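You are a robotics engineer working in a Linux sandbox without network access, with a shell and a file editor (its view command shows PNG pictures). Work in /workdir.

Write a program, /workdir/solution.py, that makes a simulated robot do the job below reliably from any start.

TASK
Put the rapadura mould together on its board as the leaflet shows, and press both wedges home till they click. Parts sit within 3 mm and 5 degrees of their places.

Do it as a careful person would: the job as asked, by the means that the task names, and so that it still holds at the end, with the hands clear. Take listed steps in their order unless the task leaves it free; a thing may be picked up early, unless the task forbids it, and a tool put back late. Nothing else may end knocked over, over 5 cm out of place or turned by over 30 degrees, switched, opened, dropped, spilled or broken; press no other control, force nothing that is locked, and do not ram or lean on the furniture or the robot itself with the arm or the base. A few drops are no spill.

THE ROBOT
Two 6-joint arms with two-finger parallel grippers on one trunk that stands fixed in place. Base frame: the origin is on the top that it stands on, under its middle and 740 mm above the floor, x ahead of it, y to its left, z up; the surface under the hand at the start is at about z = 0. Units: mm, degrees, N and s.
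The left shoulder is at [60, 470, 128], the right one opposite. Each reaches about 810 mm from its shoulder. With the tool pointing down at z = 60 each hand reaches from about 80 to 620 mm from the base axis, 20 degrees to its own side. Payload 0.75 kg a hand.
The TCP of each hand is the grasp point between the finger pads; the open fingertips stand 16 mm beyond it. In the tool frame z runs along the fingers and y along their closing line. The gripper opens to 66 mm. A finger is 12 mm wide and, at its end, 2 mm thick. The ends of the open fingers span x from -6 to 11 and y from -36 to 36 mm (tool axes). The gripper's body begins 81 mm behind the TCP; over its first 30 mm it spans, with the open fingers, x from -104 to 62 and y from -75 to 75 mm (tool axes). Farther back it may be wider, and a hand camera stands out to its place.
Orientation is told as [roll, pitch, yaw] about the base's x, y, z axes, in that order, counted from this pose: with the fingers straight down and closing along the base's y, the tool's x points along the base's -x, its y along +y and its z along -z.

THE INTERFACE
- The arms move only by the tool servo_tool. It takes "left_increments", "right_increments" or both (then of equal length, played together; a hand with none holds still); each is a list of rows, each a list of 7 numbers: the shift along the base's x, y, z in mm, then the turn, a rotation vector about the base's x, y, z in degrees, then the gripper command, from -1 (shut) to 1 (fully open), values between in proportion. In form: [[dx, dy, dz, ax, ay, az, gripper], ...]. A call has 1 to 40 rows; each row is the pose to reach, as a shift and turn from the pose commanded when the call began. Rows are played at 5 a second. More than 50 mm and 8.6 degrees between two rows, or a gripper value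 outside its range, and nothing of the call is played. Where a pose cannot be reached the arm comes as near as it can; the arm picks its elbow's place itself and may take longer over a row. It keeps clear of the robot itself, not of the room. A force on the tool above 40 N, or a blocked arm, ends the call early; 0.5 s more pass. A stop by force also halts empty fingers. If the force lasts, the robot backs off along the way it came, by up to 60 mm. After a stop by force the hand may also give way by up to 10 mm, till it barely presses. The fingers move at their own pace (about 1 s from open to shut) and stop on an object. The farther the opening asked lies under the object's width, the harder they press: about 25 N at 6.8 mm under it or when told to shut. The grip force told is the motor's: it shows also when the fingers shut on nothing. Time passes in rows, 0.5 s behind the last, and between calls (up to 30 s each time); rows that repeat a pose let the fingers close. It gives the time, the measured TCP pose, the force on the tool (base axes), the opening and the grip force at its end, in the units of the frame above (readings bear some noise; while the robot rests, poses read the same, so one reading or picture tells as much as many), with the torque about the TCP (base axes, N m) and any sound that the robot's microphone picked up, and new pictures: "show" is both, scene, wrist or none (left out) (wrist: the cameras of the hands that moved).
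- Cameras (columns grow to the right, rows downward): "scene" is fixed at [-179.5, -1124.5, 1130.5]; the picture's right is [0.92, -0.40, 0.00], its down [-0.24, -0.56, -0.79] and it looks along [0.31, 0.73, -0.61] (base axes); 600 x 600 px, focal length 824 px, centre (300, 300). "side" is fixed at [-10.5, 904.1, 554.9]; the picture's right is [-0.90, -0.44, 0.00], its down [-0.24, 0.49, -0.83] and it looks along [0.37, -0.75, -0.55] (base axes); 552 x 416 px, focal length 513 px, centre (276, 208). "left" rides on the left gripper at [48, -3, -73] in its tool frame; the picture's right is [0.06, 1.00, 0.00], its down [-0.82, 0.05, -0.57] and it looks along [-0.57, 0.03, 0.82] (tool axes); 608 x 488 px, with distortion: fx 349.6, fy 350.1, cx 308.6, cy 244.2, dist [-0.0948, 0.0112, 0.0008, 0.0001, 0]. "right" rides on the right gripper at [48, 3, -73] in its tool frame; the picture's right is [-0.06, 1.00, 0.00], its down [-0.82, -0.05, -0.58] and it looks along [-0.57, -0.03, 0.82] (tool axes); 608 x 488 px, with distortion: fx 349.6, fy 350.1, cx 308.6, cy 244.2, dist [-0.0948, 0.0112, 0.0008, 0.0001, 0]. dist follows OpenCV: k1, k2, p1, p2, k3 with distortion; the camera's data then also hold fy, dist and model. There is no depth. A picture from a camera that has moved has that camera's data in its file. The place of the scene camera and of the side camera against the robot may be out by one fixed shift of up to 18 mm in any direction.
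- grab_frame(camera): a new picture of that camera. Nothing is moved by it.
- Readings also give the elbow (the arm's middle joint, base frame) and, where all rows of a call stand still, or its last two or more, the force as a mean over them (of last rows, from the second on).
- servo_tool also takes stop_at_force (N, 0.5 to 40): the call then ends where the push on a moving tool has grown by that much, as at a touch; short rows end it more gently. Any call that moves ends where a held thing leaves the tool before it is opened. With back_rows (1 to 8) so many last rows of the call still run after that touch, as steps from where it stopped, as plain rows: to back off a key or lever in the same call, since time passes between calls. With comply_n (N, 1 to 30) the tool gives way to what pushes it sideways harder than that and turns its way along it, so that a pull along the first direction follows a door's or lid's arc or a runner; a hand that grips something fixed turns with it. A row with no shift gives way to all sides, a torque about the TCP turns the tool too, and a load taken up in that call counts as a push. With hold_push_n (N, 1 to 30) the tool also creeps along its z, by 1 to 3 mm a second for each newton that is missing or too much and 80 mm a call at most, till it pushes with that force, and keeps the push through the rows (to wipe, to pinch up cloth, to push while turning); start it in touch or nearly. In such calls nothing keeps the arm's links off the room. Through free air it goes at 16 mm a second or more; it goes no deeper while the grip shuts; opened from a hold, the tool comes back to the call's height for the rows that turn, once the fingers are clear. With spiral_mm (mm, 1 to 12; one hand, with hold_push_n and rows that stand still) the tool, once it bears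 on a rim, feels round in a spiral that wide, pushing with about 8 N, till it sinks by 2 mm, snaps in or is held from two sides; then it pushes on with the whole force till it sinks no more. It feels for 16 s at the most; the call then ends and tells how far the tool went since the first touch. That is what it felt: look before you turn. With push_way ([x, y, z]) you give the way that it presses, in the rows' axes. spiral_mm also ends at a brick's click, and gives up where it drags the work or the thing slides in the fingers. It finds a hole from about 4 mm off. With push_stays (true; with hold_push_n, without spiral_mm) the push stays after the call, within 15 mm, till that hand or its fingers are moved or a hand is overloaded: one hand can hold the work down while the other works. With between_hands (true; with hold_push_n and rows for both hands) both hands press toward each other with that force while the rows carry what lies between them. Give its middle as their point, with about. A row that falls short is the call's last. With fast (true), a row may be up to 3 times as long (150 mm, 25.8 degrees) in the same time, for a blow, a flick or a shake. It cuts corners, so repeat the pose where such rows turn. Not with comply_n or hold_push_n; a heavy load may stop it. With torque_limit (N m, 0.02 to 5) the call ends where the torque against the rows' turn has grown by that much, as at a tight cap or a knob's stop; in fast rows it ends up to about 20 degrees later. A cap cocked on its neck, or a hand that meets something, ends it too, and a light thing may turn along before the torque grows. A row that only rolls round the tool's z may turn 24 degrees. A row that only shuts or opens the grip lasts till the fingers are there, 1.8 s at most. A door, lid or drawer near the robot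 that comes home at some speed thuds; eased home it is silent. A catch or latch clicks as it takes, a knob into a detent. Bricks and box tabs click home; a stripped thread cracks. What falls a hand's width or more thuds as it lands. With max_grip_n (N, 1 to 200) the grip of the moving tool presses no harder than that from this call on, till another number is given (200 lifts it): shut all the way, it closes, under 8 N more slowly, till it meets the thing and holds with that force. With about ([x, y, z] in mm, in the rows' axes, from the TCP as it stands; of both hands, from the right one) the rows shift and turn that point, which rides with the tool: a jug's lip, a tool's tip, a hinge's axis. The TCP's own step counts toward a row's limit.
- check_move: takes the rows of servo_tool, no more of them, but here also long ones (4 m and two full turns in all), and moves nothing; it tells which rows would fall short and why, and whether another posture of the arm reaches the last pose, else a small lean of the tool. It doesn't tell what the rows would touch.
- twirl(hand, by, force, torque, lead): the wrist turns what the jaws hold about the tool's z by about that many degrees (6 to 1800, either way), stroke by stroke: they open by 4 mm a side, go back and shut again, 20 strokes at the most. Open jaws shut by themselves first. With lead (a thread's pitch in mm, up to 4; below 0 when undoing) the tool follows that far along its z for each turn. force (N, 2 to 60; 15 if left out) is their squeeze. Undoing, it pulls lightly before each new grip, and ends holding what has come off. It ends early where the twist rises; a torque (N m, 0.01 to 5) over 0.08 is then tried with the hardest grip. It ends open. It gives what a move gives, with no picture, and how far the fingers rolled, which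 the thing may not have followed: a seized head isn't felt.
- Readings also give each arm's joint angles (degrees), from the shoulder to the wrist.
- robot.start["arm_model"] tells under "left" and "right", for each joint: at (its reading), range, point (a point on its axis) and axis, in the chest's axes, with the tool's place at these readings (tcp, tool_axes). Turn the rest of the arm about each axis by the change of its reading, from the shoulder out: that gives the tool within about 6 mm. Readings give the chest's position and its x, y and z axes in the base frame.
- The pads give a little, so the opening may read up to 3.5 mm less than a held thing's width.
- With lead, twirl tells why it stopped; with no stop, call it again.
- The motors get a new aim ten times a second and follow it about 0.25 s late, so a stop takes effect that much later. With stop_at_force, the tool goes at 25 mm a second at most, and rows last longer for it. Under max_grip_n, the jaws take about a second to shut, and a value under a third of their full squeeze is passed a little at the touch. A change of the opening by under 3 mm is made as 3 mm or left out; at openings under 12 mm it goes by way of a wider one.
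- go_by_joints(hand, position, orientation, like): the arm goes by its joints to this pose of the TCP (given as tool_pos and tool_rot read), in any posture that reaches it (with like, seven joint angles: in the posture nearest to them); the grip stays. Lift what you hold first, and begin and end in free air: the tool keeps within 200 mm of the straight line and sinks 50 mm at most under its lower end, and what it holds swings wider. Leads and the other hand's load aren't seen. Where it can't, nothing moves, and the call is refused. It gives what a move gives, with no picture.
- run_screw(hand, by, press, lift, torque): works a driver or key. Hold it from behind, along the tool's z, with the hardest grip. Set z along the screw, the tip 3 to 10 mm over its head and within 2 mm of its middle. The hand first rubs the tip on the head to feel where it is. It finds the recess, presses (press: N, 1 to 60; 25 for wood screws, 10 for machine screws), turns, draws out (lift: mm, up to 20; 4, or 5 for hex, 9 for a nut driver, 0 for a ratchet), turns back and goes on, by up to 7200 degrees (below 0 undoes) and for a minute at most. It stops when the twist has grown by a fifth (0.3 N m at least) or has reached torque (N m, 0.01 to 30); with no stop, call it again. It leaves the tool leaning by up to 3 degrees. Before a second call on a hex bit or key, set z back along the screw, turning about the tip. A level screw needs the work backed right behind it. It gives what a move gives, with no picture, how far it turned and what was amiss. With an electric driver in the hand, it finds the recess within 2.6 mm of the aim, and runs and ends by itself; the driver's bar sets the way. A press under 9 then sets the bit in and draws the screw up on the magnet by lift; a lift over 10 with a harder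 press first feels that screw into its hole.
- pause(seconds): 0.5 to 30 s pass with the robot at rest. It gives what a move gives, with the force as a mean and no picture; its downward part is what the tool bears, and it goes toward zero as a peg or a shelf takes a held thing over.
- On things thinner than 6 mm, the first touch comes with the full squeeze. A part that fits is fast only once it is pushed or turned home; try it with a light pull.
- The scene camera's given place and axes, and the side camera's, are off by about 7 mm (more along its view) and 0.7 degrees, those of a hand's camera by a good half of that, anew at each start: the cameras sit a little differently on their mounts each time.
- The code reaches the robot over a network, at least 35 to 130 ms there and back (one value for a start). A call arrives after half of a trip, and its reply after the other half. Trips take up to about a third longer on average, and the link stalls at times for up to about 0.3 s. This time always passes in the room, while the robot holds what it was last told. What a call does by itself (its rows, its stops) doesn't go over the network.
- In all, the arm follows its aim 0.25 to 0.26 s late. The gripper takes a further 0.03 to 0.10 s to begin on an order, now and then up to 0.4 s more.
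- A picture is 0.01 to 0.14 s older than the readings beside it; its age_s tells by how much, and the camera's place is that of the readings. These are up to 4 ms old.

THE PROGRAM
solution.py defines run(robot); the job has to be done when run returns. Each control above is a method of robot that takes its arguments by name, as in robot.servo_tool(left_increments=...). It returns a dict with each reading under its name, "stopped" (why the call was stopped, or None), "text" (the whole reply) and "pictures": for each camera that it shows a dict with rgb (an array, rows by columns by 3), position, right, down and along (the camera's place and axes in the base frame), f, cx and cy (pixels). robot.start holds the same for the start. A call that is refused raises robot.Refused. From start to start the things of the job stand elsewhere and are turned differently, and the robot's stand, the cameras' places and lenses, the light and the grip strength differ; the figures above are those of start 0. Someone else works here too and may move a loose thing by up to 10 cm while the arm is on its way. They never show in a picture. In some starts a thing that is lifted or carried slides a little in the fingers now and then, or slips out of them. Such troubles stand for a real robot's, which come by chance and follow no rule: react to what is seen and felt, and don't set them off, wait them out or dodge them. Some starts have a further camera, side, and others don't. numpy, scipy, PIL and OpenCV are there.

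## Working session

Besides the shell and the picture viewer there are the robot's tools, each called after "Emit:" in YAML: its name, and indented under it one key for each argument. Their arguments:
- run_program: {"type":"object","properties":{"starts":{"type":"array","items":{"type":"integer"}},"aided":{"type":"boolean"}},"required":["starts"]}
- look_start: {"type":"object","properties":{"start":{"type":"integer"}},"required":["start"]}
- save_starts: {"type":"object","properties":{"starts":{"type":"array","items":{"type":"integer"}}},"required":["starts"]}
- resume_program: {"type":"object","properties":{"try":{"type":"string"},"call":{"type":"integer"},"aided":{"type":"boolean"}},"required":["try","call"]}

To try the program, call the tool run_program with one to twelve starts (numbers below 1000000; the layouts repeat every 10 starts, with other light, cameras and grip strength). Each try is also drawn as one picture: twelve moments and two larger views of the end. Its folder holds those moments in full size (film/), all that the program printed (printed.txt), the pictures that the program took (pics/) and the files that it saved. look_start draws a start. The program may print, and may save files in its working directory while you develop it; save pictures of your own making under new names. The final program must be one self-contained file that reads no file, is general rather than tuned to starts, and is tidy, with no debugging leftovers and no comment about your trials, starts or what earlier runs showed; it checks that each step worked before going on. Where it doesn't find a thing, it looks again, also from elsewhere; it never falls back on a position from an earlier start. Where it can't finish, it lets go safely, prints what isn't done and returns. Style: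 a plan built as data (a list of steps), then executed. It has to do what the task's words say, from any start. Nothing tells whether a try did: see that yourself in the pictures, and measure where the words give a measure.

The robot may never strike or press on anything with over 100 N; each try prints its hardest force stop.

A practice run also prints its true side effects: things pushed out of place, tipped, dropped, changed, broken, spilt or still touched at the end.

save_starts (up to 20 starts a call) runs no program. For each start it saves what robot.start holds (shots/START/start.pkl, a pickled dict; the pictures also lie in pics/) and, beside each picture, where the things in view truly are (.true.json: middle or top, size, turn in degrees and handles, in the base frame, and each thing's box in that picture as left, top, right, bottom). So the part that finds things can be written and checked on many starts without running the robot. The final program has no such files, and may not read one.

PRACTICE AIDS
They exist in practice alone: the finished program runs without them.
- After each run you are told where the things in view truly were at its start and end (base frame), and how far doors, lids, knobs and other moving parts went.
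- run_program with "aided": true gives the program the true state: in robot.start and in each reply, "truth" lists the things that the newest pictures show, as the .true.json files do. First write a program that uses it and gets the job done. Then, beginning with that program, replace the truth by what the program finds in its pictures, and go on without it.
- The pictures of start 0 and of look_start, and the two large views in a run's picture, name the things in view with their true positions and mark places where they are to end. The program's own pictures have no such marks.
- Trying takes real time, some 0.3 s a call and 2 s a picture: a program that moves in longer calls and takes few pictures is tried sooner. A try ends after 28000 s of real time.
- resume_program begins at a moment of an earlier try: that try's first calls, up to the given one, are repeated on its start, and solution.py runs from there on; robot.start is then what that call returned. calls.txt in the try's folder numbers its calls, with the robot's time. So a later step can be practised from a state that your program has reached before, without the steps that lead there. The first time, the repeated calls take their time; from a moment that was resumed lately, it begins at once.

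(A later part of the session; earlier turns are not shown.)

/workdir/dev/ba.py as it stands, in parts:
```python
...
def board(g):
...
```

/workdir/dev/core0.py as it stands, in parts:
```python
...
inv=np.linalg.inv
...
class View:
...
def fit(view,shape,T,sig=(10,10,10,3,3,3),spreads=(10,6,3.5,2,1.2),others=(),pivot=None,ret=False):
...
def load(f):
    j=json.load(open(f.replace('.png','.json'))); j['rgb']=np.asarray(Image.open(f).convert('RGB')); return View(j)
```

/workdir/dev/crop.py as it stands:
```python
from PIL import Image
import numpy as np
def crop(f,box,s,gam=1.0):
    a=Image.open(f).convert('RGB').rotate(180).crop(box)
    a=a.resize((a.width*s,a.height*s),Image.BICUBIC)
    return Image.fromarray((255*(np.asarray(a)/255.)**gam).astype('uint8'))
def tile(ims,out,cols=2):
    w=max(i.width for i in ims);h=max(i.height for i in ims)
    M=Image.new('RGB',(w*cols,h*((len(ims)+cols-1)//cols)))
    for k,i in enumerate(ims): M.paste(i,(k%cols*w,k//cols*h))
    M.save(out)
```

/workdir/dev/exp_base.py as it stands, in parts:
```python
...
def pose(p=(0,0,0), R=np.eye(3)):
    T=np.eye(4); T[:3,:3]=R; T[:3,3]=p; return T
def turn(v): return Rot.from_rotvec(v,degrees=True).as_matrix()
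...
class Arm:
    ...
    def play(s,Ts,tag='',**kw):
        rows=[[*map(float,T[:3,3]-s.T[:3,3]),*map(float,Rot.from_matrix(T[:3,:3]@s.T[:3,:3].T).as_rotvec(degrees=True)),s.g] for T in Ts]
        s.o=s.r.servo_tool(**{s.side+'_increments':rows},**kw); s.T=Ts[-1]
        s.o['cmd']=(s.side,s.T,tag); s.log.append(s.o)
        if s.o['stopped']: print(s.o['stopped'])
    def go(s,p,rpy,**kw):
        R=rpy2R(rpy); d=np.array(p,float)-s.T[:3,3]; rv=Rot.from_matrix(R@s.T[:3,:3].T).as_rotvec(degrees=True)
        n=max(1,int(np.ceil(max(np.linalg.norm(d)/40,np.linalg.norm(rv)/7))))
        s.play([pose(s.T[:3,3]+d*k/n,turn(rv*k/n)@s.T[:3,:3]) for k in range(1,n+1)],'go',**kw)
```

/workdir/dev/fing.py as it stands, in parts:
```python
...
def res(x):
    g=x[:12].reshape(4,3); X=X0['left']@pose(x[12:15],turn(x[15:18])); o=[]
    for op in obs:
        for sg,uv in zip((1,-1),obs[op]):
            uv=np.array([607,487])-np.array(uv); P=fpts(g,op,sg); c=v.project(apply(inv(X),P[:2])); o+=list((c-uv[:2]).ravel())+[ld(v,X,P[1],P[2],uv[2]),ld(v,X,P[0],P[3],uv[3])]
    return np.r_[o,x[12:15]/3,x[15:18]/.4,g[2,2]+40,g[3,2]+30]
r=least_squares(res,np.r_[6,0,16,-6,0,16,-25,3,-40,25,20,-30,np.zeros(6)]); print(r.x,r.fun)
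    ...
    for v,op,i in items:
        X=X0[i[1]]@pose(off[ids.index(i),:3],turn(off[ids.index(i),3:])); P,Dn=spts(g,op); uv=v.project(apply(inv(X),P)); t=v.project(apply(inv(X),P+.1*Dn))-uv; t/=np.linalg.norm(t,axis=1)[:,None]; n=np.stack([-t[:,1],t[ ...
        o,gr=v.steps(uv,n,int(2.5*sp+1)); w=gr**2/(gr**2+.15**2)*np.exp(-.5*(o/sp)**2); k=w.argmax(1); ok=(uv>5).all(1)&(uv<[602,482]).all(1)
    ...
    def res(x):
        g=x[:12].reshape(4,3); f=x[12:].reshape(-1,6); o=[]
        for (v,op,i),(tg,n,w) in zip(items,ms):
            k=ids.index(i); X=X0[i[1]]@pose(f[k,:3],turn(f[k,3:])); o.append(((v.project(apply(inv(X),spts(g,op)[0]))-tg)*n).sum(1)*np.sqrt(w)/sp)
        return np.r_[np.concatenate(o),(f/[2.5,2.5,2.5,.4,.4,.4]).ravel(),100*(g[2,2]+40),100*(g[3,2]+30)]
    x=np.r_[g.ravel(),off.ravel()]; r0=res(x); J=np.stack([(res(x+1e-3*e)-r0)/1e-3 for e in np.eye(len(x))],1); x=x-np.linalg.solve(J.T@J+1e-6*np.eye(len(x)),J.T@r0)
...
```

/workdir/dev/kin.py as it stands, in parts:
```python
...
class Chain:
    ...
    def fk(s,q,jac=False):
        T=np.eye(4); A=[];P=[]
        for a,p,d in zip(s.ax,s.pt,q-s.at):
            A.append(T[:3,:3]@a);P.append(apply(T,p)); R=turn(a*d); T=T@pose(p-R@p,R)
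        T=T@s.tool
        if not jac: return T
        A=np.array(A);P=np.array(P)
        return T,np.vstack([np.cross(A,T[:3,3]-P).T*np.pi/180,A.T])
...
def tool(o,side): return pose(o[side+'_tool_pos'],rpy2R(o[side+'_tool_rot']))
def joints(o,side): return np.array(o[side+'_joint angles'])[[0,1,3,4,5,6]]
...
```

```bash
cd /workdir; sed -i 's/g\[2,2\]+40,g\[3,2\]+30\]/g[2,2]+35,g[3,1]-28,(g[3,0]-15)*.1]/; s/100\*(g\[2,2\]+40),100\*(g\[3,2\]+30)\]/100*(g[2,2]+35),100*(g[3,1]-28)]/; s/t\/=np.linalg.norm(t,axis=1)\[:,None\]; n=/t\/=np.linalg.norm(t,axis=1)[:,None]+1e-9; n=/' dev/fing.py; python3 dev/fing.py | tail -22
```

```text
left [ 47.62  -2.89 -71.9 ] [0.36 0.41 0.18] [-28.07 -26.44  83.62] [0.08 0.07 0.07]
right [ 47.67   2.78 -72.76] [0.38 0.25 0.38] [-26.86 -28.53  90.2 ] [0.08 0.05 0.05]
[ 15.86   0.42  14.31   6.7   -0.08  12.54 -10.58   4.49 -35.    13.17  28.02  -0.72   0.03  -0.13  -0.09   0.     0.37  -0.52] [ 0.    0.4  -0.73  1.31  1.23 -0.25  0.2  -0.1  -0.73 -1.39  1.05  0.08  0.58 -0.68 -0.13 -0.02 -1.14  0.94  0.31  0.34  0.09  0.06 -1.04  0.69  0.01 -0.04 -0.03  0.01  0.93 -1.29  0.    0.02 -0.18]
[[  8.87   0.28  18.08]
 [ -1.    -0.06  17.2 ]
 [-19.83   5.12 -35.  ]
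 [ 20.99  28.   -43.87]] [1.94 2.5  4.69 0.15 0.16 0.24] [ 0.41 -0.05 -0.03 -0.    0.04 -0.06]
[0.64 0.22 0.61 0.25 0.72 0.75 0.59 0.38 0.68 0.7  0.3  0.76 0.71 0.71 0.8  0.79 0.43 0.7  0.67 0.68 0.25 0.12 0.8  0.64 0.61 0.76 0.58 0.61 0.77 0.35 0.59 0.69 0.68 0.78 0.75 0.74 0.6  0.62 0.31 0.69 0.59 0.83 0.81
 0.8  0.64]
[[-0.44  3.41  8.04 -0.09  0.3  -0.47]
 [ 3.09  3.42  0.81 -0.09  0.03 -0.03]
 [ 0.1   1.79  1.65  0.18  0.29 -0.1 ]
 [ 0.89  2.71 -3.87 -0.07 -0.06 -0.  ]
 [-1.38 -2.34 -1.74 -0.23  0.05 -0.39]
 [-0.37  0.45 -3.95 -0.01 -0.01 -0.11]]
[ 23.9   14.98 -40.  ]
[ 24.8   28.09 -40.  ]
[ 23.93 -16.91 -40.  ]
[ 24.16 -30.95 -40.  ]
```

```bash
cd /workdir; python3 -c "
import pickle
log=pickle.load(open('runs/003_start0/log.pkl','rb'))
for k in (30,38,39,40):
    print(log[k]['cmd']); print('\n'.join(l for l in log[k]['text'].split('\n') if not l.startswith(('right','chest')))); print()
print(log[11]['text'][:400])
"
```

```text
('left', [444, 538, 32], [0, 0, 13], -1)
t: 60.5
left_tool_pos: [442.9, 538.6, 35.6]
left_tool_rot: [-0.5, -0.6, 13.3]
left_wrist_force: [-0.3, 0.5, 4.2]
left_mean force: [-0.33, -0.21, 3.63]
left_wrist_torque: [-0.01, -0.14, 0.04]
left_opening: 11.5
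left_gripper_force: 25.1
left_joint angles: [-10.4, 15.4, 0.0, 108.1, 0.6, 55.9, 2.5]
left_elbow: [194.7, 495.0, 400.9]
left joints allow a turn about the tool's z of: [170.0, -170.0]
stops so far: 1, the hardest at 57 N

('left', [444, 538, 32], [0, 0, 13], -1)
t: 75.1
left_tool_pos: [446.1, 536.1, 46.2]
left_tool_rot: [-0.5, -1.0, 12.8]
left_wrist_force: [-2.1, -1.7, 20.4]
left_wrist_torque: [-0.09, 0.38, 0.03]
left_opening: 11.5
left_gripper_force: 25.1
left_joint angles: [-9.9, 14.6, 0.0, 107.1, 0.5, 57.3, 2.6]
left_elbow: [191.0, 492.9, 403.1]
left joints allow a turn about the tool's z of: [170.0, -170.0]
stops so far: 1, the hardest at 57 N

('left', [444, 538, 32], [0, 0, 13], 0)
t: 78.4
left_tool_pos: [446.5, 536.2, 46.6]
left_tool_rot: [-0.5, -1.1, 12.8]
left_wrist_force: [-0.4, -0.3, 0.3]
left_mean force: [-1.23, -0.54, 0.15]
left_wrist_torque: [0.02, -0.02, -0.03]
left_opening: 33.3
left_gripper_force: 0.0
left_joint angles: [-9.9, 14.5, 0.0, 107.1, 0.5, 57.3, 2.5]
left_elbow: [191.0, 492.9, 403.1]
left joints allow a turn about the tool's z of: [170.0, -170.0]
stops so far: 1, the hardest at 57 N

('left', [444, 538, 150], [0, 0, 13], 0)
t: 79.8
left_tool_pos: [441.8, 538.3, 137.3]
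left_tool_rot: [-0.3, 1.6, 12.9]
left_wrist_force: [-1.0, 0.5, -4.8]
left_wrist_torque: [-0.01, -0.22, 0.04]
left_opening: 33.3
left_gripper_force: 0.0
left_joint angles: [-10.3, 8.7, 0.0, 96.5, 0.4, 76.5, 2.4]
left_elbow: [161.9, 488.9, 415.8]
left joints allow a turn about the tool's z of: [170.0, -170.0]
stops so far: 1, the hardest at 57 N

t: 24.5
left_tool_pos: [358.2, 317.9, 269.2]
left_tool_rot: [0.4, 0.5, -0.1]
left_wrist_force: [0.4, 0.2, -0.8]
left_wrist_torque: [-0.07, -0.1, -0.03]
left_opening: 65.9
left_gripper_force: 0.0
left_joint angles: [27.1, -3.8, 0.0, 86.7, -0.1, 97.8, 26.9]
left_elbow: [94.8, 452.0, 431.1]
right_tool_pos: [342.9, -31.0, 61.3]
right_tool_rot: [-3.6, 4.5, 41.4]
right_wrist_force: [4.7, 6.8, 0.4]
right
```

```bash
cd /workdir; cat dev/exp_base.py > solution.py; cat >> solution.py <<'EOF'
def run(robot):
    log=[]
    L=Arm(robot,'left',log); R=Arm(robot,'right',log)
    R.go([300,-300,250],[0,0,0])
    L.go([340,470,130],[0,0,0])
    def show(): 
        o=L.o; print(np.round(L.T[:3,3],1),np.round(np.array(o['left_tool_pos'])-L.T[:3,3],1),o['left_tool_rot'],o['left_joint angles'],o['left_wrist_force'])
    def step(d,n=1,hold=0):
        T=L.T.copy(); Ts=[pose(T[:3,3]+np.array(d)*(k+1)/n,T[:3,:3]) for k in range(n)]; L.play(Ts+[Ts[-1]]*hold); show()
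    step([30,30,0],3,2)
    for k in range(5): step([0,0,0])
    for k in range(10): step([.5,.5,0])
    print('held'); 
    for k in range(8): step([.5,.5,0],1,3)
    print('2mm')
    for k in range(8): step([2,2,0],1,1)
    print('10mm')
    for k in range(5): step([10,10,0],3,1)
EOF
```

```text
(no output)
```

Emit:
run_program:
  starts: [0]

```text
start 0: the program ran to its end; ended at 43 s after 39 calls; force stops 0; side effects: none; picture: runs/005_start0/film.png
truly, at the start (base frame, mm): long slat middle [391.0, 372.0, 21.0], turned -13.0 degrees; long slat middle [352.0, 455.0, 21.0], turned -6.0 degrees; long slat middle [444.0, 538.0, 21.0], turned 13.0 degrees; cross slat middle [191.0, -52.0, 18.0], turned -72.0 degrees; cross slat middle [281.0, -154.0, 18.0], turned -94.0 degrees; cross slat middle [357.0, -166.0, 18.0], turned -92.0 degrees; cross slat middle [409.0, -197.0, 18.0], turned -102.0 degrees; wedge middle [493.0, -91.0, 37.0], turned -86.0 degrees; wedge middle [497.0, -145.0, 37.0], turned -86.0 degrees; wedge holder middle [495.0, -112.0, 11.0], turned -86.0 degrees; leaflet middle [687.0, 148.0, 133.0], turned -86.0 degrees
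truly, at the end (base frame, mm): long slat middle [391.0, 372.0, 21.0], turned -13.0 degrees; long slat middle [352.0, 455.0, 21.0], turned -6.0 degrees; long slat middle [444.0, 538.0, 21.0], turned 13.0 degrees; cross slat middle [191.0, -52.0, 18.0], turned -72.0 degrees; cross slat middle [281.0, -154.0, 18.0], turned -94.0 degrees; cross slat middle [357.0, -166.0, 18.0], turned -92.0 degrees; cross slat middle [409.0, -197.0, 18.0], turned -102.0 degrees; wedge middle [493.0, -91.0, 37.0], turned -86.0 degrees; wedge middle [497.0, -145.0, 37.0], turned -86.0 degrees; wedge holder middle [495.0, -112.0, 11.0], turned -86.0 degrees
375. 505. 130.] [-5.1 -1.   1. ] [0.0, 0.4, -0.1] [-6.3, -5.5, 0.0, 115.3, 0.0, 70.6, -6.4] [-5.8, -1.1, -1.8]
held
[375.5 505.5 130. ] [-5.1 -0.6  0.4] [-0.1, 0.5, -0.1] [-6.4, -5.2, 0.0, 115.1, 0.0, 70.6, -6.5] [-5.6, -1.5, -2.4]
[376. 506. 130.] [-5.3 -0.3  0.7] [-0.1, 0.4, 0.0] [-6.5, -5.2, 0.0, 115.0, 0.0, 70.6, -6.6] [-5.4, -1.4, -1.8]
[376.5 506.5 130. ] [-5.3 -0.2  0.9] [-0.1, 0.4, 0.0] [-6.7, -5.2, 0.0, 114.9, 0.0, 70.6, -6.8] [-5.8, -1.9, -2.0]
[377. 507. 130.] [-5.1 -0.6  0.7] [-0.1, 0.4, 0.0] [-6.7, -4.9, 0.0, 114.8, 0.0, 70.7, -6.8] [-5.0, -0.6, -2.6]
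[377.5 507.5 130. ] [-4.8 -0.1  0.3] [-0.1, 0.5, 0.0] [-6.8, -4.8, 0.0, 114.6, 0.0, 70.7, -6.9] [-6.2, -1.4, -1.8]
[378. 508. 130.] [-4.9 -0.5  0.6] [-0.1, 0.4, 0.0] [-6.9, -4.7, 0.0, 114.5, 0.0, 70.7, -6.9] [-4.6, -0.3, -1.3]
[378.5 508.5 130. ] [-4.7 -0.7  0.2] [-0.1, 0.4, 0.0] [-6.9, -4.6, 0.0, 114.4, 0.0, 70.7, -7.0] [-5.6, -2.1, -2.3]
[379. 509. 130.] [-4.  -0.4  1. ] [-0.1, 0.3, 0.0] [-7.0, -4.4, 0.0, 114.1, 0.0, 70.7, -7.1] [-5.2, -1.4, -2.1]
2mm
[381. 511. 130.] [-4.   0.   0.7] [-0.1, 0.4, -0.1] [-7.3, -4.0, 0.0, 113.7, 0.0, 70.7, -7.4] [-6.7, -2.1, -1.8]
[383. 513. 130.] [-4.7 -1.3  1.1] [-0.1, 0.3, -0.1] [-7.5, -3.8, 0.0, 113.3, 0.0, 70.8, -7.6] [-6.8, -0.5, -2.0]
[385. 515. 130.] [-4.1 -1.   0.9] [-0.1, 0.3, -0.1] [-7.8, -3.3, 0.0, 112.8, 0.0, 70.9, -8.0] [-6.6, -0.2, -2.1]
[387. 517. 130.] [-4.3 -1.   0.5] [-0.1, 0.4, -0.1] [-8.1, -2.8, 0.0, 112.4, 0.0, 70.9, -8.3] [-5.8, -0.8, -2.0]
[389. 519. 130.] [-4.1 -0.9  1.2] [-0.1, 0.3, 0.0] [-8.4, -2.5, 0.0, 111.8, 0.0, 71.0, -8.5] [-6.5, -0.7, -3.0]
[391. 521. 130.] [-4.3 -0.9  0.6] [-0.1, 0.4, 0.0] [-8.7, -2.0, 0.0, 111.4, 0.0, 71.1, -8.8] [-5.7, -1.5, -1.9]
[393. 523. 130.] [-4.  -1.1  0.2] [-0.1, 0.4, 0.0] [-9.0, -1.5, 0.0, 110.8, 0.0, 71.1, -9.1] [-6.3, -1.1, -3.1]
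[395. 525. 130.] [-4.6 -1.   0.5] [-0.1, 0.3, -0.1] [-9.3, -1.3, 0.0, 110.5, 0.0, 71.1, -9.5] [-6.3, -1.9, -2.2]
10mm
[405. 535. 130.] [-4.9 -1.9  0.7] [-0.1, 0.3, 0.0] [-10.5, 0.7, 0.0, 108.2, 0.0, 71.5, -10.6] [-7.2, -2.4, -2.5]
[415. 545. 130.] [-3.3 -0.5 -0.4] [-0.1, 0.3, 0.0] [-12.0, 3.2, 0.0, 105.3, 0.0, 71.9, -12.1] [-6.4, -2.4, -2.6]
[425. 555. 130.] [-4.  -1.4 -0.3] [-0.1, 0.4, -0.1] [-13.1, 5.2, 0.0, 102.7, 0.0, 72.6, -13.2] [-6.4, -2.6, -2.4]
[435. 565. 130.] [-3.7 -2.2 -0.3] [-0.2, 0.4, 0.0] [-14.1, 7.4, 0.0, 99.8, 0.1, 73.3, -14.2] [-7.0, -2.0, -2.7]
[445. 575. 130.] [-2.8 -2.1  0.9] [-0.2, 0.4, -0.1] [-15.1, 9.7, 0.0, 96.4, 0.1, 74.4, -15.3] [-6.4, -1.9, -2.4]
```

```bash
cd /workdir; cat runs/005_start0/printed.txt
```

```text
[370. 500. 130.] [-5.9 -0.6  0.2] [0.0, 0.5, -0.1] [-5.5, -6.4, 0.0, 116.5, 0.0, 70.5, -5.6] [-5.8, -0.8, -1.4]
[370. 500. 130.] [-5.7 -0.5  0.3] [0.0, 0.5, -0.1] [-5.5, -6.4, 0.0, 116.5, 0.0, 70.5, -5.6] [-5.7, -1.3, -0.8]
[370. 500. 130.] [-5.4 -0.5  0.5] [0.0, 0.4, -0.1] [-5.5, -6.4, 0.0, 116.4, 0.0, 70.5, -5.6] [-5.7, -1.1, -0.7]
[370. 500. 130.] [-5.3 -0.4  0.5] [0.0, 0.4, 0.0] [-5.5, -6.4, 0.0, 116.4, 0.0, 70.5, -5.6] [-4.0, -0.2, -1.3]
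[370. 500. 130.] [-5.2 -0.3  0.7] [0.0, 0.4, 0.0] [-5.5, -6.4, 0.0, 116.3, 0.0, 70.5, -5.6] [-5.3, -1.3, -0.2]
[370. 500. 130.] [-5.  -0.3  0.7] [0.0, 0.4, 0.0] [-5.5, -6.4, 0.0, 116.3, 0.0, 70.5, -5.6] [-4.1, -0.9, -0.3]
[370.5 500.5 130. ] [-5.4 -0.7  0.6] [0.0, 0.4, 0.0] [-5.5, -6.3, 0.0, 116.3, 0.0, 70.5, -5.6] [-5.2, -0.1, -2.3]
[371. 501. 130.] [-4.4 -1.   1.6] [0.0, 0.3, -0.1] [-5.6, -6.2, 0.0, 116.0, 0.0, 70.5, -5.7] [-5.5, -0.9, -1.4]
[371.5 501.5 130. ] [-4.9 -0.8  1.2] [0.0, 0.3, -0.1] [-5.7, -6.2, 0.0, 116.0, 0.0, 70.5, -5.8] [-5.4, -1.1, -2.5]
[372. 502. 130.] [-5.4 -0.7  1.2] [0.0, 0.3, -0.1] [-5.8, -6.1, 0.0, 115.9, 0.0, 70.5, -6.0] [-6.5, -0.7, -2.9]
[372.5 502.5 130. ] [-5.5 -0.4  1.1] [0.0, 0.3, -0.1] [-6.0, -6.0, 0.0, 115.9, 0.0, 70.5, -6.1] [-5.2, -0.6, -1.7]
[373. 503. 130.] [-5.3 -0.7  0.8] [0.0, 0.4, -0.1] [-6.0, -5.8, 0.0, 115.7, 0.0, 70.5, -6.1] [-6.4, -0.7, -3.3]
[373.5 503.5 130. ] [-5.6 -1.1  1. ] [0.0, 0.3, -0.1] [-6.0, -5.8, 0.0, 115.6, 0.0, 70.5, -6.1] [-6.1, -1.7, -2.3]
[374. 504. 130.] [-5.8 -1.1  1.1] [0.0, 0.3, -0.1] [-6.1, -5.8, 0.0, 115.6, 0.0, 70.6, -6.3] [-4.9, -1.7, -2.8]
[374.5 504.5 130. ] [-4.9 -1.3  1.3] [0.0, 0.3, -0.1] [-6.1, -5.6, 0.0, 115.3, 0.0, 70.6, -6.3] [-5.6, -0.5, -2.3]
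[375. 505. 130.] [-5.1 -1.   1. ] [0.0, 0.4, -0.1] [-6.3, -5.5, 0.0, 115.3, 0.0, 70.6, -6.4] [-5.8, -1.1, -1.8]
held
[375.5 505.5 130. ] [-5.1 -0.6  0.4] [-0.1, 0.5, -0.1] [-6.4, -5.2, 0.0, 115.1, 0.0, 70.6, -6.5] [-5.6, -1.5, -2.4]
[376. 506. 130.] [-5.3 -0.3  0.7] [-0.1, 0.4, 0.0] [-6.5, -5.2, 0.0, 115.0, 0.0, 70.6, -6.6] [-5.4, -1.4, -1.8]
[376.5 506.5 130. ] [-5.3 -0.2  0.9] [-0.1, 0.4, 0.0] [-6.7, -5.2, 0.0, 114.9, 0.0, 70.6, -6.8] [-5.8, -1.9, -2.0]
[377. 507. 130.] [-5.1 -0.6  0.7] [-0.1, 0.4, 0.0] [-6.7, -4.9, 0.0, 114.8, 0.0, 70.7, -6.8] [-5.0, -0.6, -2.6]
[377.5 507.5 130. ] [-4.8 -0.1  0.3] [-0.1, 0.5, 0.0] [-6.8, -4.8, 0.0, 114.6, 0.0, 70.7, -6.9] [-6.2, -1.4, -1.8]
[378. 508. 130.] [-4.9 -0.5  0.6] [-0.1, 0.4, 0.0] [-6.9, -4.7, 0.0, 114.5, 0.0, 70.7, -6.9] [-4.6, -0.3, -1.3]
[378.5 508.5 130. ] [-4.7 -0.7  0.2] [-0.1, 0.4, 0.0] [-6.9, -4.6, 0.0, 114.4, 0.0, 70.7, -7.0] [-5.6, -2.1, -2.3]
[379. 509. 130.] [-4.  -0.4  1. ] [-0.1, 0.3, 0.0] [-7.0, -4.4, 0.0, 114.1, 0.0, 70.7, -7.1] [-5.2, -1.4, -2.1]
2mm
[381. 511. 130.] [-4.   0.   0.7] [-0.1, 0.4, -0.1] [-7.3, -4.0, 0.0, 113.7, 0.0, 70.7, -7.4] [-6.7, -2.1, -1.8]
[383. 513. 130.] [-4.7 -1.3  1.1] [-0.1, 0.3, -0.1] [-7.5, -3.8, 0.0, 113.3, 0.0, 70.8, -7.6] [-6.8, -0.5, -2.0]
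[385. 515. 130.] [-4.1 -1.   0.9] [-0.1, 0.3, -0.1] [-7.8, -3.3, 0.0, 112.8, 0.0, 70.9, -8.0] [-6.6, -0.2, -2.1]
[387. 517. 130.] [-4.3 -1.   0.5] [-0.1, 0.4, -0.1] [-8.1, -2.8, 0.0, 112.4, 0.0, 70.9, -8.3] [-5.8, -0.8, -2.0]
[389. 519. 130.] [-4.1 -0.9  1.2] [-0.1, 0.3, 0.0] [-8.4, -2.5, 0.0, 111.8, 0.0, 71.0, -8.5] [-6.5, -0.7, -3.0]
[391. 521. 130.] [-4.3 -0.9  0.6] [-0.1, 0.4, 0.0] [-8.7, -2.0, 0.0, 111.4, 0.0, 71.1, -8.8] [-5.7, -1.5, -1.9]
[393. 523. 130.] [-4.  -1.1  0.2] [-0.1, 0.4, 0.0] [-9.0, -1.5, 0.0, 110.8, 0.0, 71.1, -9.1] [-6.3, -1.1, -3.1]
[395. 525. 130.] [-4.6 -1.   0.5] [-0.1, 0.3, -0.1] [-9.3, -1.3, 0.0, 110.5, 0.0, 71.1, -9.5] [-6.3, -1.9, -2.2]
10mm
[405. 535. 130.] [-4.9 -1.9  0.7] [-0.1, 0.3, 0.0] [-10.5, 0.7, 0.0, 108.2, 0.0, 71.5, -10.6] [-7.2, -2.4, -2.5]
[415. 545. 130.] [-3.3 -0.5 -0.4] [-0.1, 0.3, 0.0] [-12.0, 3.2, 0.0, 105.3, 0.0, 71.9, -12.1] [-6.4, -2.4, -2.6]
[425. 555. 130.] [-4.  -1.4 -0.3] [-0.1, 0.4, -0.1] [-13.1, 5.2, 0.0, 102.7, 0.0, 72.6, -13.2] [-6.4, -2.6, -2.4]
[435. 565. 130.] [-3.7 -2.2 -0.3] [-0.2, 0.4, 0.0] [-14.1, 7.4, 0.0, 99.8, 0.1, 73.3, -14.2] [-7.0, -2.0, -2.7]
[445. 575. 130.] [-2.8 -2.1  0.9] [-0.2, 0.4, -0.1] [-15.1, 9.7, 0.0, 96.4, 0.1, 74.4, -15.3] [-6.4, -1.9, -2.4]
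```

```bash
cd /workdir; df -h . | tail -1; cat > dev/an4.py <<'EOF'
from kin import *
from ba import board
GB=pickle.load(open('dev/ba.pkl','rb'))[0]; B=board(GB)
Tb=pose([369.2,155.7,0],turn([0,0,-89.4]))
S,log=pickle.load(open('runs/004_start0/log.pkl','rb')); C={s:Chain(S['arm_model'][s]) for s in ('left','right')}
for seg in (log[1:37],log[76:112]):
    out=[];X=None
    for o in seg:
        s=o['cmd'][0]
        if o['pictures']:
            v=View(o['pictures'][s])
            if X is None: X=inv(tool(o,s))@v.pose
            T,sc,H=fit(v,B,inv(v.pose)@Tb,spreads=(16,12,8,5,3,2,1.2))
            if sc<.55: continue
            Cw=Tb@inv(T)@inv(X); r=[]
            for A in (v.pose@inv(X),tool(o,s),C[s].fk(joints(o,s))):
                D=inv(A)@Cw; r.append(np.r_[D[:3,3],Rot.from_matrix(D[:3,:3]).as_rotvec(degrees=True)])
            out.append(r)
    out=np.array(out); print(len(out)); print(out.std(0)); print(np.diff(out,axis=0).std(0)/1.41)
EOF
python3 dev/an4.py
```

```text
/dev/vda        252G  1.7G   80G   3% /
17
[[0.17 0.23 0.2  0.08 0.02 0.05]
 [0.15 0.26 0.2  0.09 0.03 0.05]
 [0.23 0.26 0.34 0.09 0.03 0.05]]
[[0.11 0.17 0.11 0.03 0.02 0.02]
 [0.14 0.22 0.16 0.04 0.04 0.03]
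 [0.22 0.21 0.27 0.05 0.03 0.04]]
17
[[0.22 0.26 0.34 0.04 0.04 0.02]
 [0.24 0.22 0.34 0.06 0.06 0.04]
 [0.32 0.17 0.41 0.06 0.06 0.04]]
[[0.11 0.21 0.14 0.03 0.02 0.02]
 [0.13 0.17 0.15 0.03 0.04 0.04]
 [0.18 0.2  0.32 0.04 0.03 0.04]]
```

```bash
cd /workdir; ls; ls dev runs; cat dev/core0.py
```

```text
dev
pics
runs
shots
solution.py
start0
v
dev:
an1.py
an2.py
an3.py
an4.py
ba.pkl
ba.py
ba2.py
core0.py
crop.py
exp_base.py
explore_base.py
fing.py
kin.py
mont.py
rough.py

runs:
002_start0
003_start0
004_start0
004_start13
005_start0
import numpy as np, cv2, json
from scipy.spatial.transform import Rotation as Rot
from scipy.ndimage import map_coordinates
from PIL import Image

def pose(p=(0,0,0), R=np.eye(3)):
    T=np.eye(4); T[:3,:3]=R; T[:3,3]=p; return T
def turn(v): return Rot.from_rotvec(v,degrees=True).as_matrix()
def apply(T,P): return np.asarray(P)@T[:3,:3].T+T[:3,3]
inv=np.linalg.inv
R0=np.diag([-1.,1,-1])

class Prism:
    def __init__(s,profile,axis,lo,hi):
        s.profile=np.array(profile,float); s.axis=axis; s.lo=lo; s.hi=hi; s.plane=[k for k in range(3) if k!=axis]
    def corners(s,at):
        P=np.zeros((len(s.profile),3)); P[:,s.plane]=s.profile; P[:,s.axis]=at; return P
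    def edges(s):
        a,b=s.corners(s.lo),s.corners(s.hi)
        return np.concatenate([np.stack([a,b],1),np.stack([a,np.roll(a,-1,0)],1),np.stack([b,np.roll(b,-1,0)],1)])
    def hides(s,P,eye):
        d=eye-P; dk=np.where(np.abs(d[:,s.axis])<1e-9,1e-9,d[:,s.axis])
        ta,tb=(s.lo-P[:,s.axis])/dk,(s.hi-P[:,s.axis])/dk
        eps=0.4/np.linalg.norm(d,axis=1)
        t0=np.maximum(np.minimum(ta,tb),eps); t1=np.minimum(np.maximum(ta,tb),1)
        p,q=P[:,None,s.plane],d[:,None,s.plane]
        a=s.profile[None]; e=np.roll(s.profile,-1,0)[None]-a
        cr=lambda u,v:u[...,0]*v[...,1]-u[...,1]*v[...,0]
        den=cr(q,e); den=np.where(np.abs(den)<1e-9,1e-9,den)
        t=cr(a-p,e)/den; u=cr(a-p,q)/den
        hit=(u>=0)&(u<1)&(t>t0[:,None])
        return (t1>t0)&((hit.sum(1)%2==1)|(hit&(t<t1[:,None])).any(1))
def box(x0,x1,y0,y1,z0,z1): return Prism([(x0,z0),(x1,z0),(x1,z1),(x0,z1)],1,y0,y1)

class View:
    def __init__(s,pic):
        s.rgb=pic['rgb']; s.h,s.w=s.rgb.shape[:2]
        s.pose=pose(pic['position'],Rot.from_matrix(np.array([pic['right'],pic['down'],pic['along']]).T).as_matrix())
        s.f=np.array([pic['f'],pic.get('fy',pic['f'])]); s.c=np.array([pic['cx'],pic['cy']])-0.5; s.dist=np.array(pic.get('dist',np.zeros(5)))
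        f=cv2.GaussianBlur(s.rgb.astype(np.float32),(0,0),0.8)
        s.tone=np.log(f+15)
        g=cv2.GaussianBlur(s.rgb.astype(np.float32),(0,0),2)
        dark=((g.max(2)<85)&(g[...,0]-g[...,2]<0.12*g[...,0]+4)).astype(np.uint8)
        dark=cv2.morphologyEx(dark,cv2.MORPH_OPEN,np.ones((9,9),np.uint8))
        s.free=cv2.dilate(dark,np.ones((17,17),np.uint8))==0
    def project(s,P):
        z=np.maximum(P[...,2],1e-3); x=np.clip(P[...,0]/z,-1.6,1.6); y=np.clip(P[...,1]/z,-1.6,1.6); r=x*x+y*y
        k1,k2,p1,p2,k3=s.dist; k=1+r*(k1+r*(k2+r*k3))
        return np.stack([x*k+2*p1*x*y+p2*(r+2*x*x),y*k+p1*(r+2*y*y)+2*p2*x*y],-1)*s.f+s.c
    def sees(s,uv,m=4):
        ok=(uv[:,0]>m)&(uv[:,0]<s.w-1-m)&(uv[:,1]>m)&(uv[:,1]<s.h-1-m)
        i=np.clip(np.round(uv).astype(int),0,[s.w-1,s.h-1])
        return ok&s.free[i[:,1],i[:,0]]
    def steps(s,uv,n,reach):
        k=np.arange(-reach-2,reach+2.01,0.5); t=np.stack([-n[:,1],n[:,0]],1)
        acc=0
        for a in (-3,-1.5,0,1.5,3):
            m=(uv[:,None]+a*t[:,None]+k[None,:,None]*n[:,None]).astype(np.float32)
            acc=acc+cv2.remap(s.tone,m[...,0],m[...,1],cv2.INTER_LINEAR,borderMode=cv2.BORDER_REPLICATE)/5
        d=acc[:,3:]-acc[:,:-3]
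        g=np.linalg.norm(d,axis=2)/1.5/np.sqrt(3); k=(k[3:]+k[:-3])/2
        a,b,c=g[:,:-2],g[:,1:-1],g[:,2:]
        peak=(b>a)&(b>=c)
        off=k[1:-1]+0.25*(a-c)/np.minimum(a-2*b+c,-1e-9)
        return np.where(peak,off,0),np.where(peak,b,0)

def samples(view,E,T,blockers,gap=7):
    """edge index and fraction of the visible samples; T: object in camera"""
    L=np.linalg.norm(E[:,1]-E[:,0],axis=1); n=np.maximum(np.round(L/1.0).astype(int),1)
    idx=np.repeat(np.arange(len(E)),n); fr=np.concatenate([(np.arange(k)+.5)/k for k in n])
    P=E[idx,0]+(E[idx,1]-E[idx,0])*fr[:,None]; C=apply(T,P); uv=view.project(C)
    step=np.linalg.norm(view.project(apply(T,P+(E[idx,1]-E[idx,0])/n[idx,None]))-uv,axis=1)
    ends=np.minimum(fr,1-fr)*n[idx]*step
    ok=(C[:,2]>15)&view.sees(uv)&(ends>3.5)
    idx,fr,P,step=idx[ok],fr[ok],P[ok],step[ok]
    cum=np.floor(np.cumsum(step)/gap); keep=np.r_[True,cum[1:]!=cum[:-1]][:len(idx)]
    idx,fr,P=idx[keep],fr[keep],P[keep]
    vis=np.ones(len(P),bool)
    for prisms,Tb in blockers:
        Q=apply(inv(Tb)@T,P); eye=inv(Tb)[:3,3]
        for p in prisms: vis&=~p.hides(Q,eye)
    return idx[vis],fr[vis]

def nudge(T,d,pivot):
    c=apply(T,pivot); R=turn(d[3:]); return pose(c+d[:3]-R@c,R)@T

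def fit(view,shape,T,sig=(10,10,10,3,3,3),spreads=(10,6,3.5,2,1.2),others=(),pivot=None,ret=False):
    E=np.concatenate([p.edges() for p in shape]); T0=T; d=np.zeros(6)
    pivot=inv(T)[:3,3] if pivot is None else pivot
    W=np.diag(1/np.array(sig,float)**2)
    for sp in spreads:
        T=nudge(T0,d,pivot)
        idx,fr=samples(view,E,T,[(shape,T),*others])
        if len(idx)<10: return T,0,None
        P=E[idx,0]+(E[idx,1]-E[idx,0])*fr[:,None]; D=(E[idx,1]-E[idx,0]); D/=np.linalg.norm(D,axis=1)[:,None]
        uv=view.project(apply(T,P)); t=view.project(apply(T,P+.1*D))-uv; t/=np.linalg.norm(t,axis=1)[:,None]+1e-12
        n=np.stack([-t[:,1],t[:,0]],1)
        off,g=view.steps(uv,n,int(2.5*sp+1))
        q=g**2/(g**2+0.04**2)
        J=np.stack([((view.project(apply(nudge(T0,d+.01*e,pivot),P))-uv)*n).sum(1)/.01 for e in np.eye(6)],1)
        dd=np.zeros(6)
        for it in range(8):
            s=sp*(1-.06*it)
            r=off-(J@dd)[:,None]; w=q*np.exp(-.5*(r/s)**2)
            best=w.argmax(1); k=np.arange(len(w)); tgt=off[k,best]; wt=w[k,best]
            H=(J.T*wt)@J/(4*s*s)+W
            dd=np.linalg.solve(H,(J.T*wt)@tgt/(4*s*s)-W@d)
        d=d+dd
    T=nudge(T0,d,pivot)
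    if ret: return T,wt.mean(),(idx,fr,uv+tgt[:,None]*n,n,wt)
    return T,wt.mean(),H

def draw(view,items,scale=1.5,gam=.75):
    im=cv2.resize((255*(view.rgb/255.)**gam).astype(np.uint8),None,fx=scale,fy=scale,interpolation=cv2.INTER_CUBIC)
    for shape,T in items:
        E=np.concatenate([p.edges() for p in shape]); idx,fr=samples(view,E,T,items,gap=5)
        uv=view.project(apply(T,E[idx,0]+(E[idx,1]-E[idx,0])*fr[:,None]))
        for u in uv: cv2.circle(im,tuple(np.round(((u+.5)*scale-.5)*16).astype(int)),10,(0,255,255),-1,cv2.LINE_AA,4)
    return Image.fromarray(im).rotate(180)
def load(f):
    j=json.load(open(f.replace('.png','.json'))); j['rgb']=np.asarray(Image.open(f).convert('RGB')); return View(j)
```

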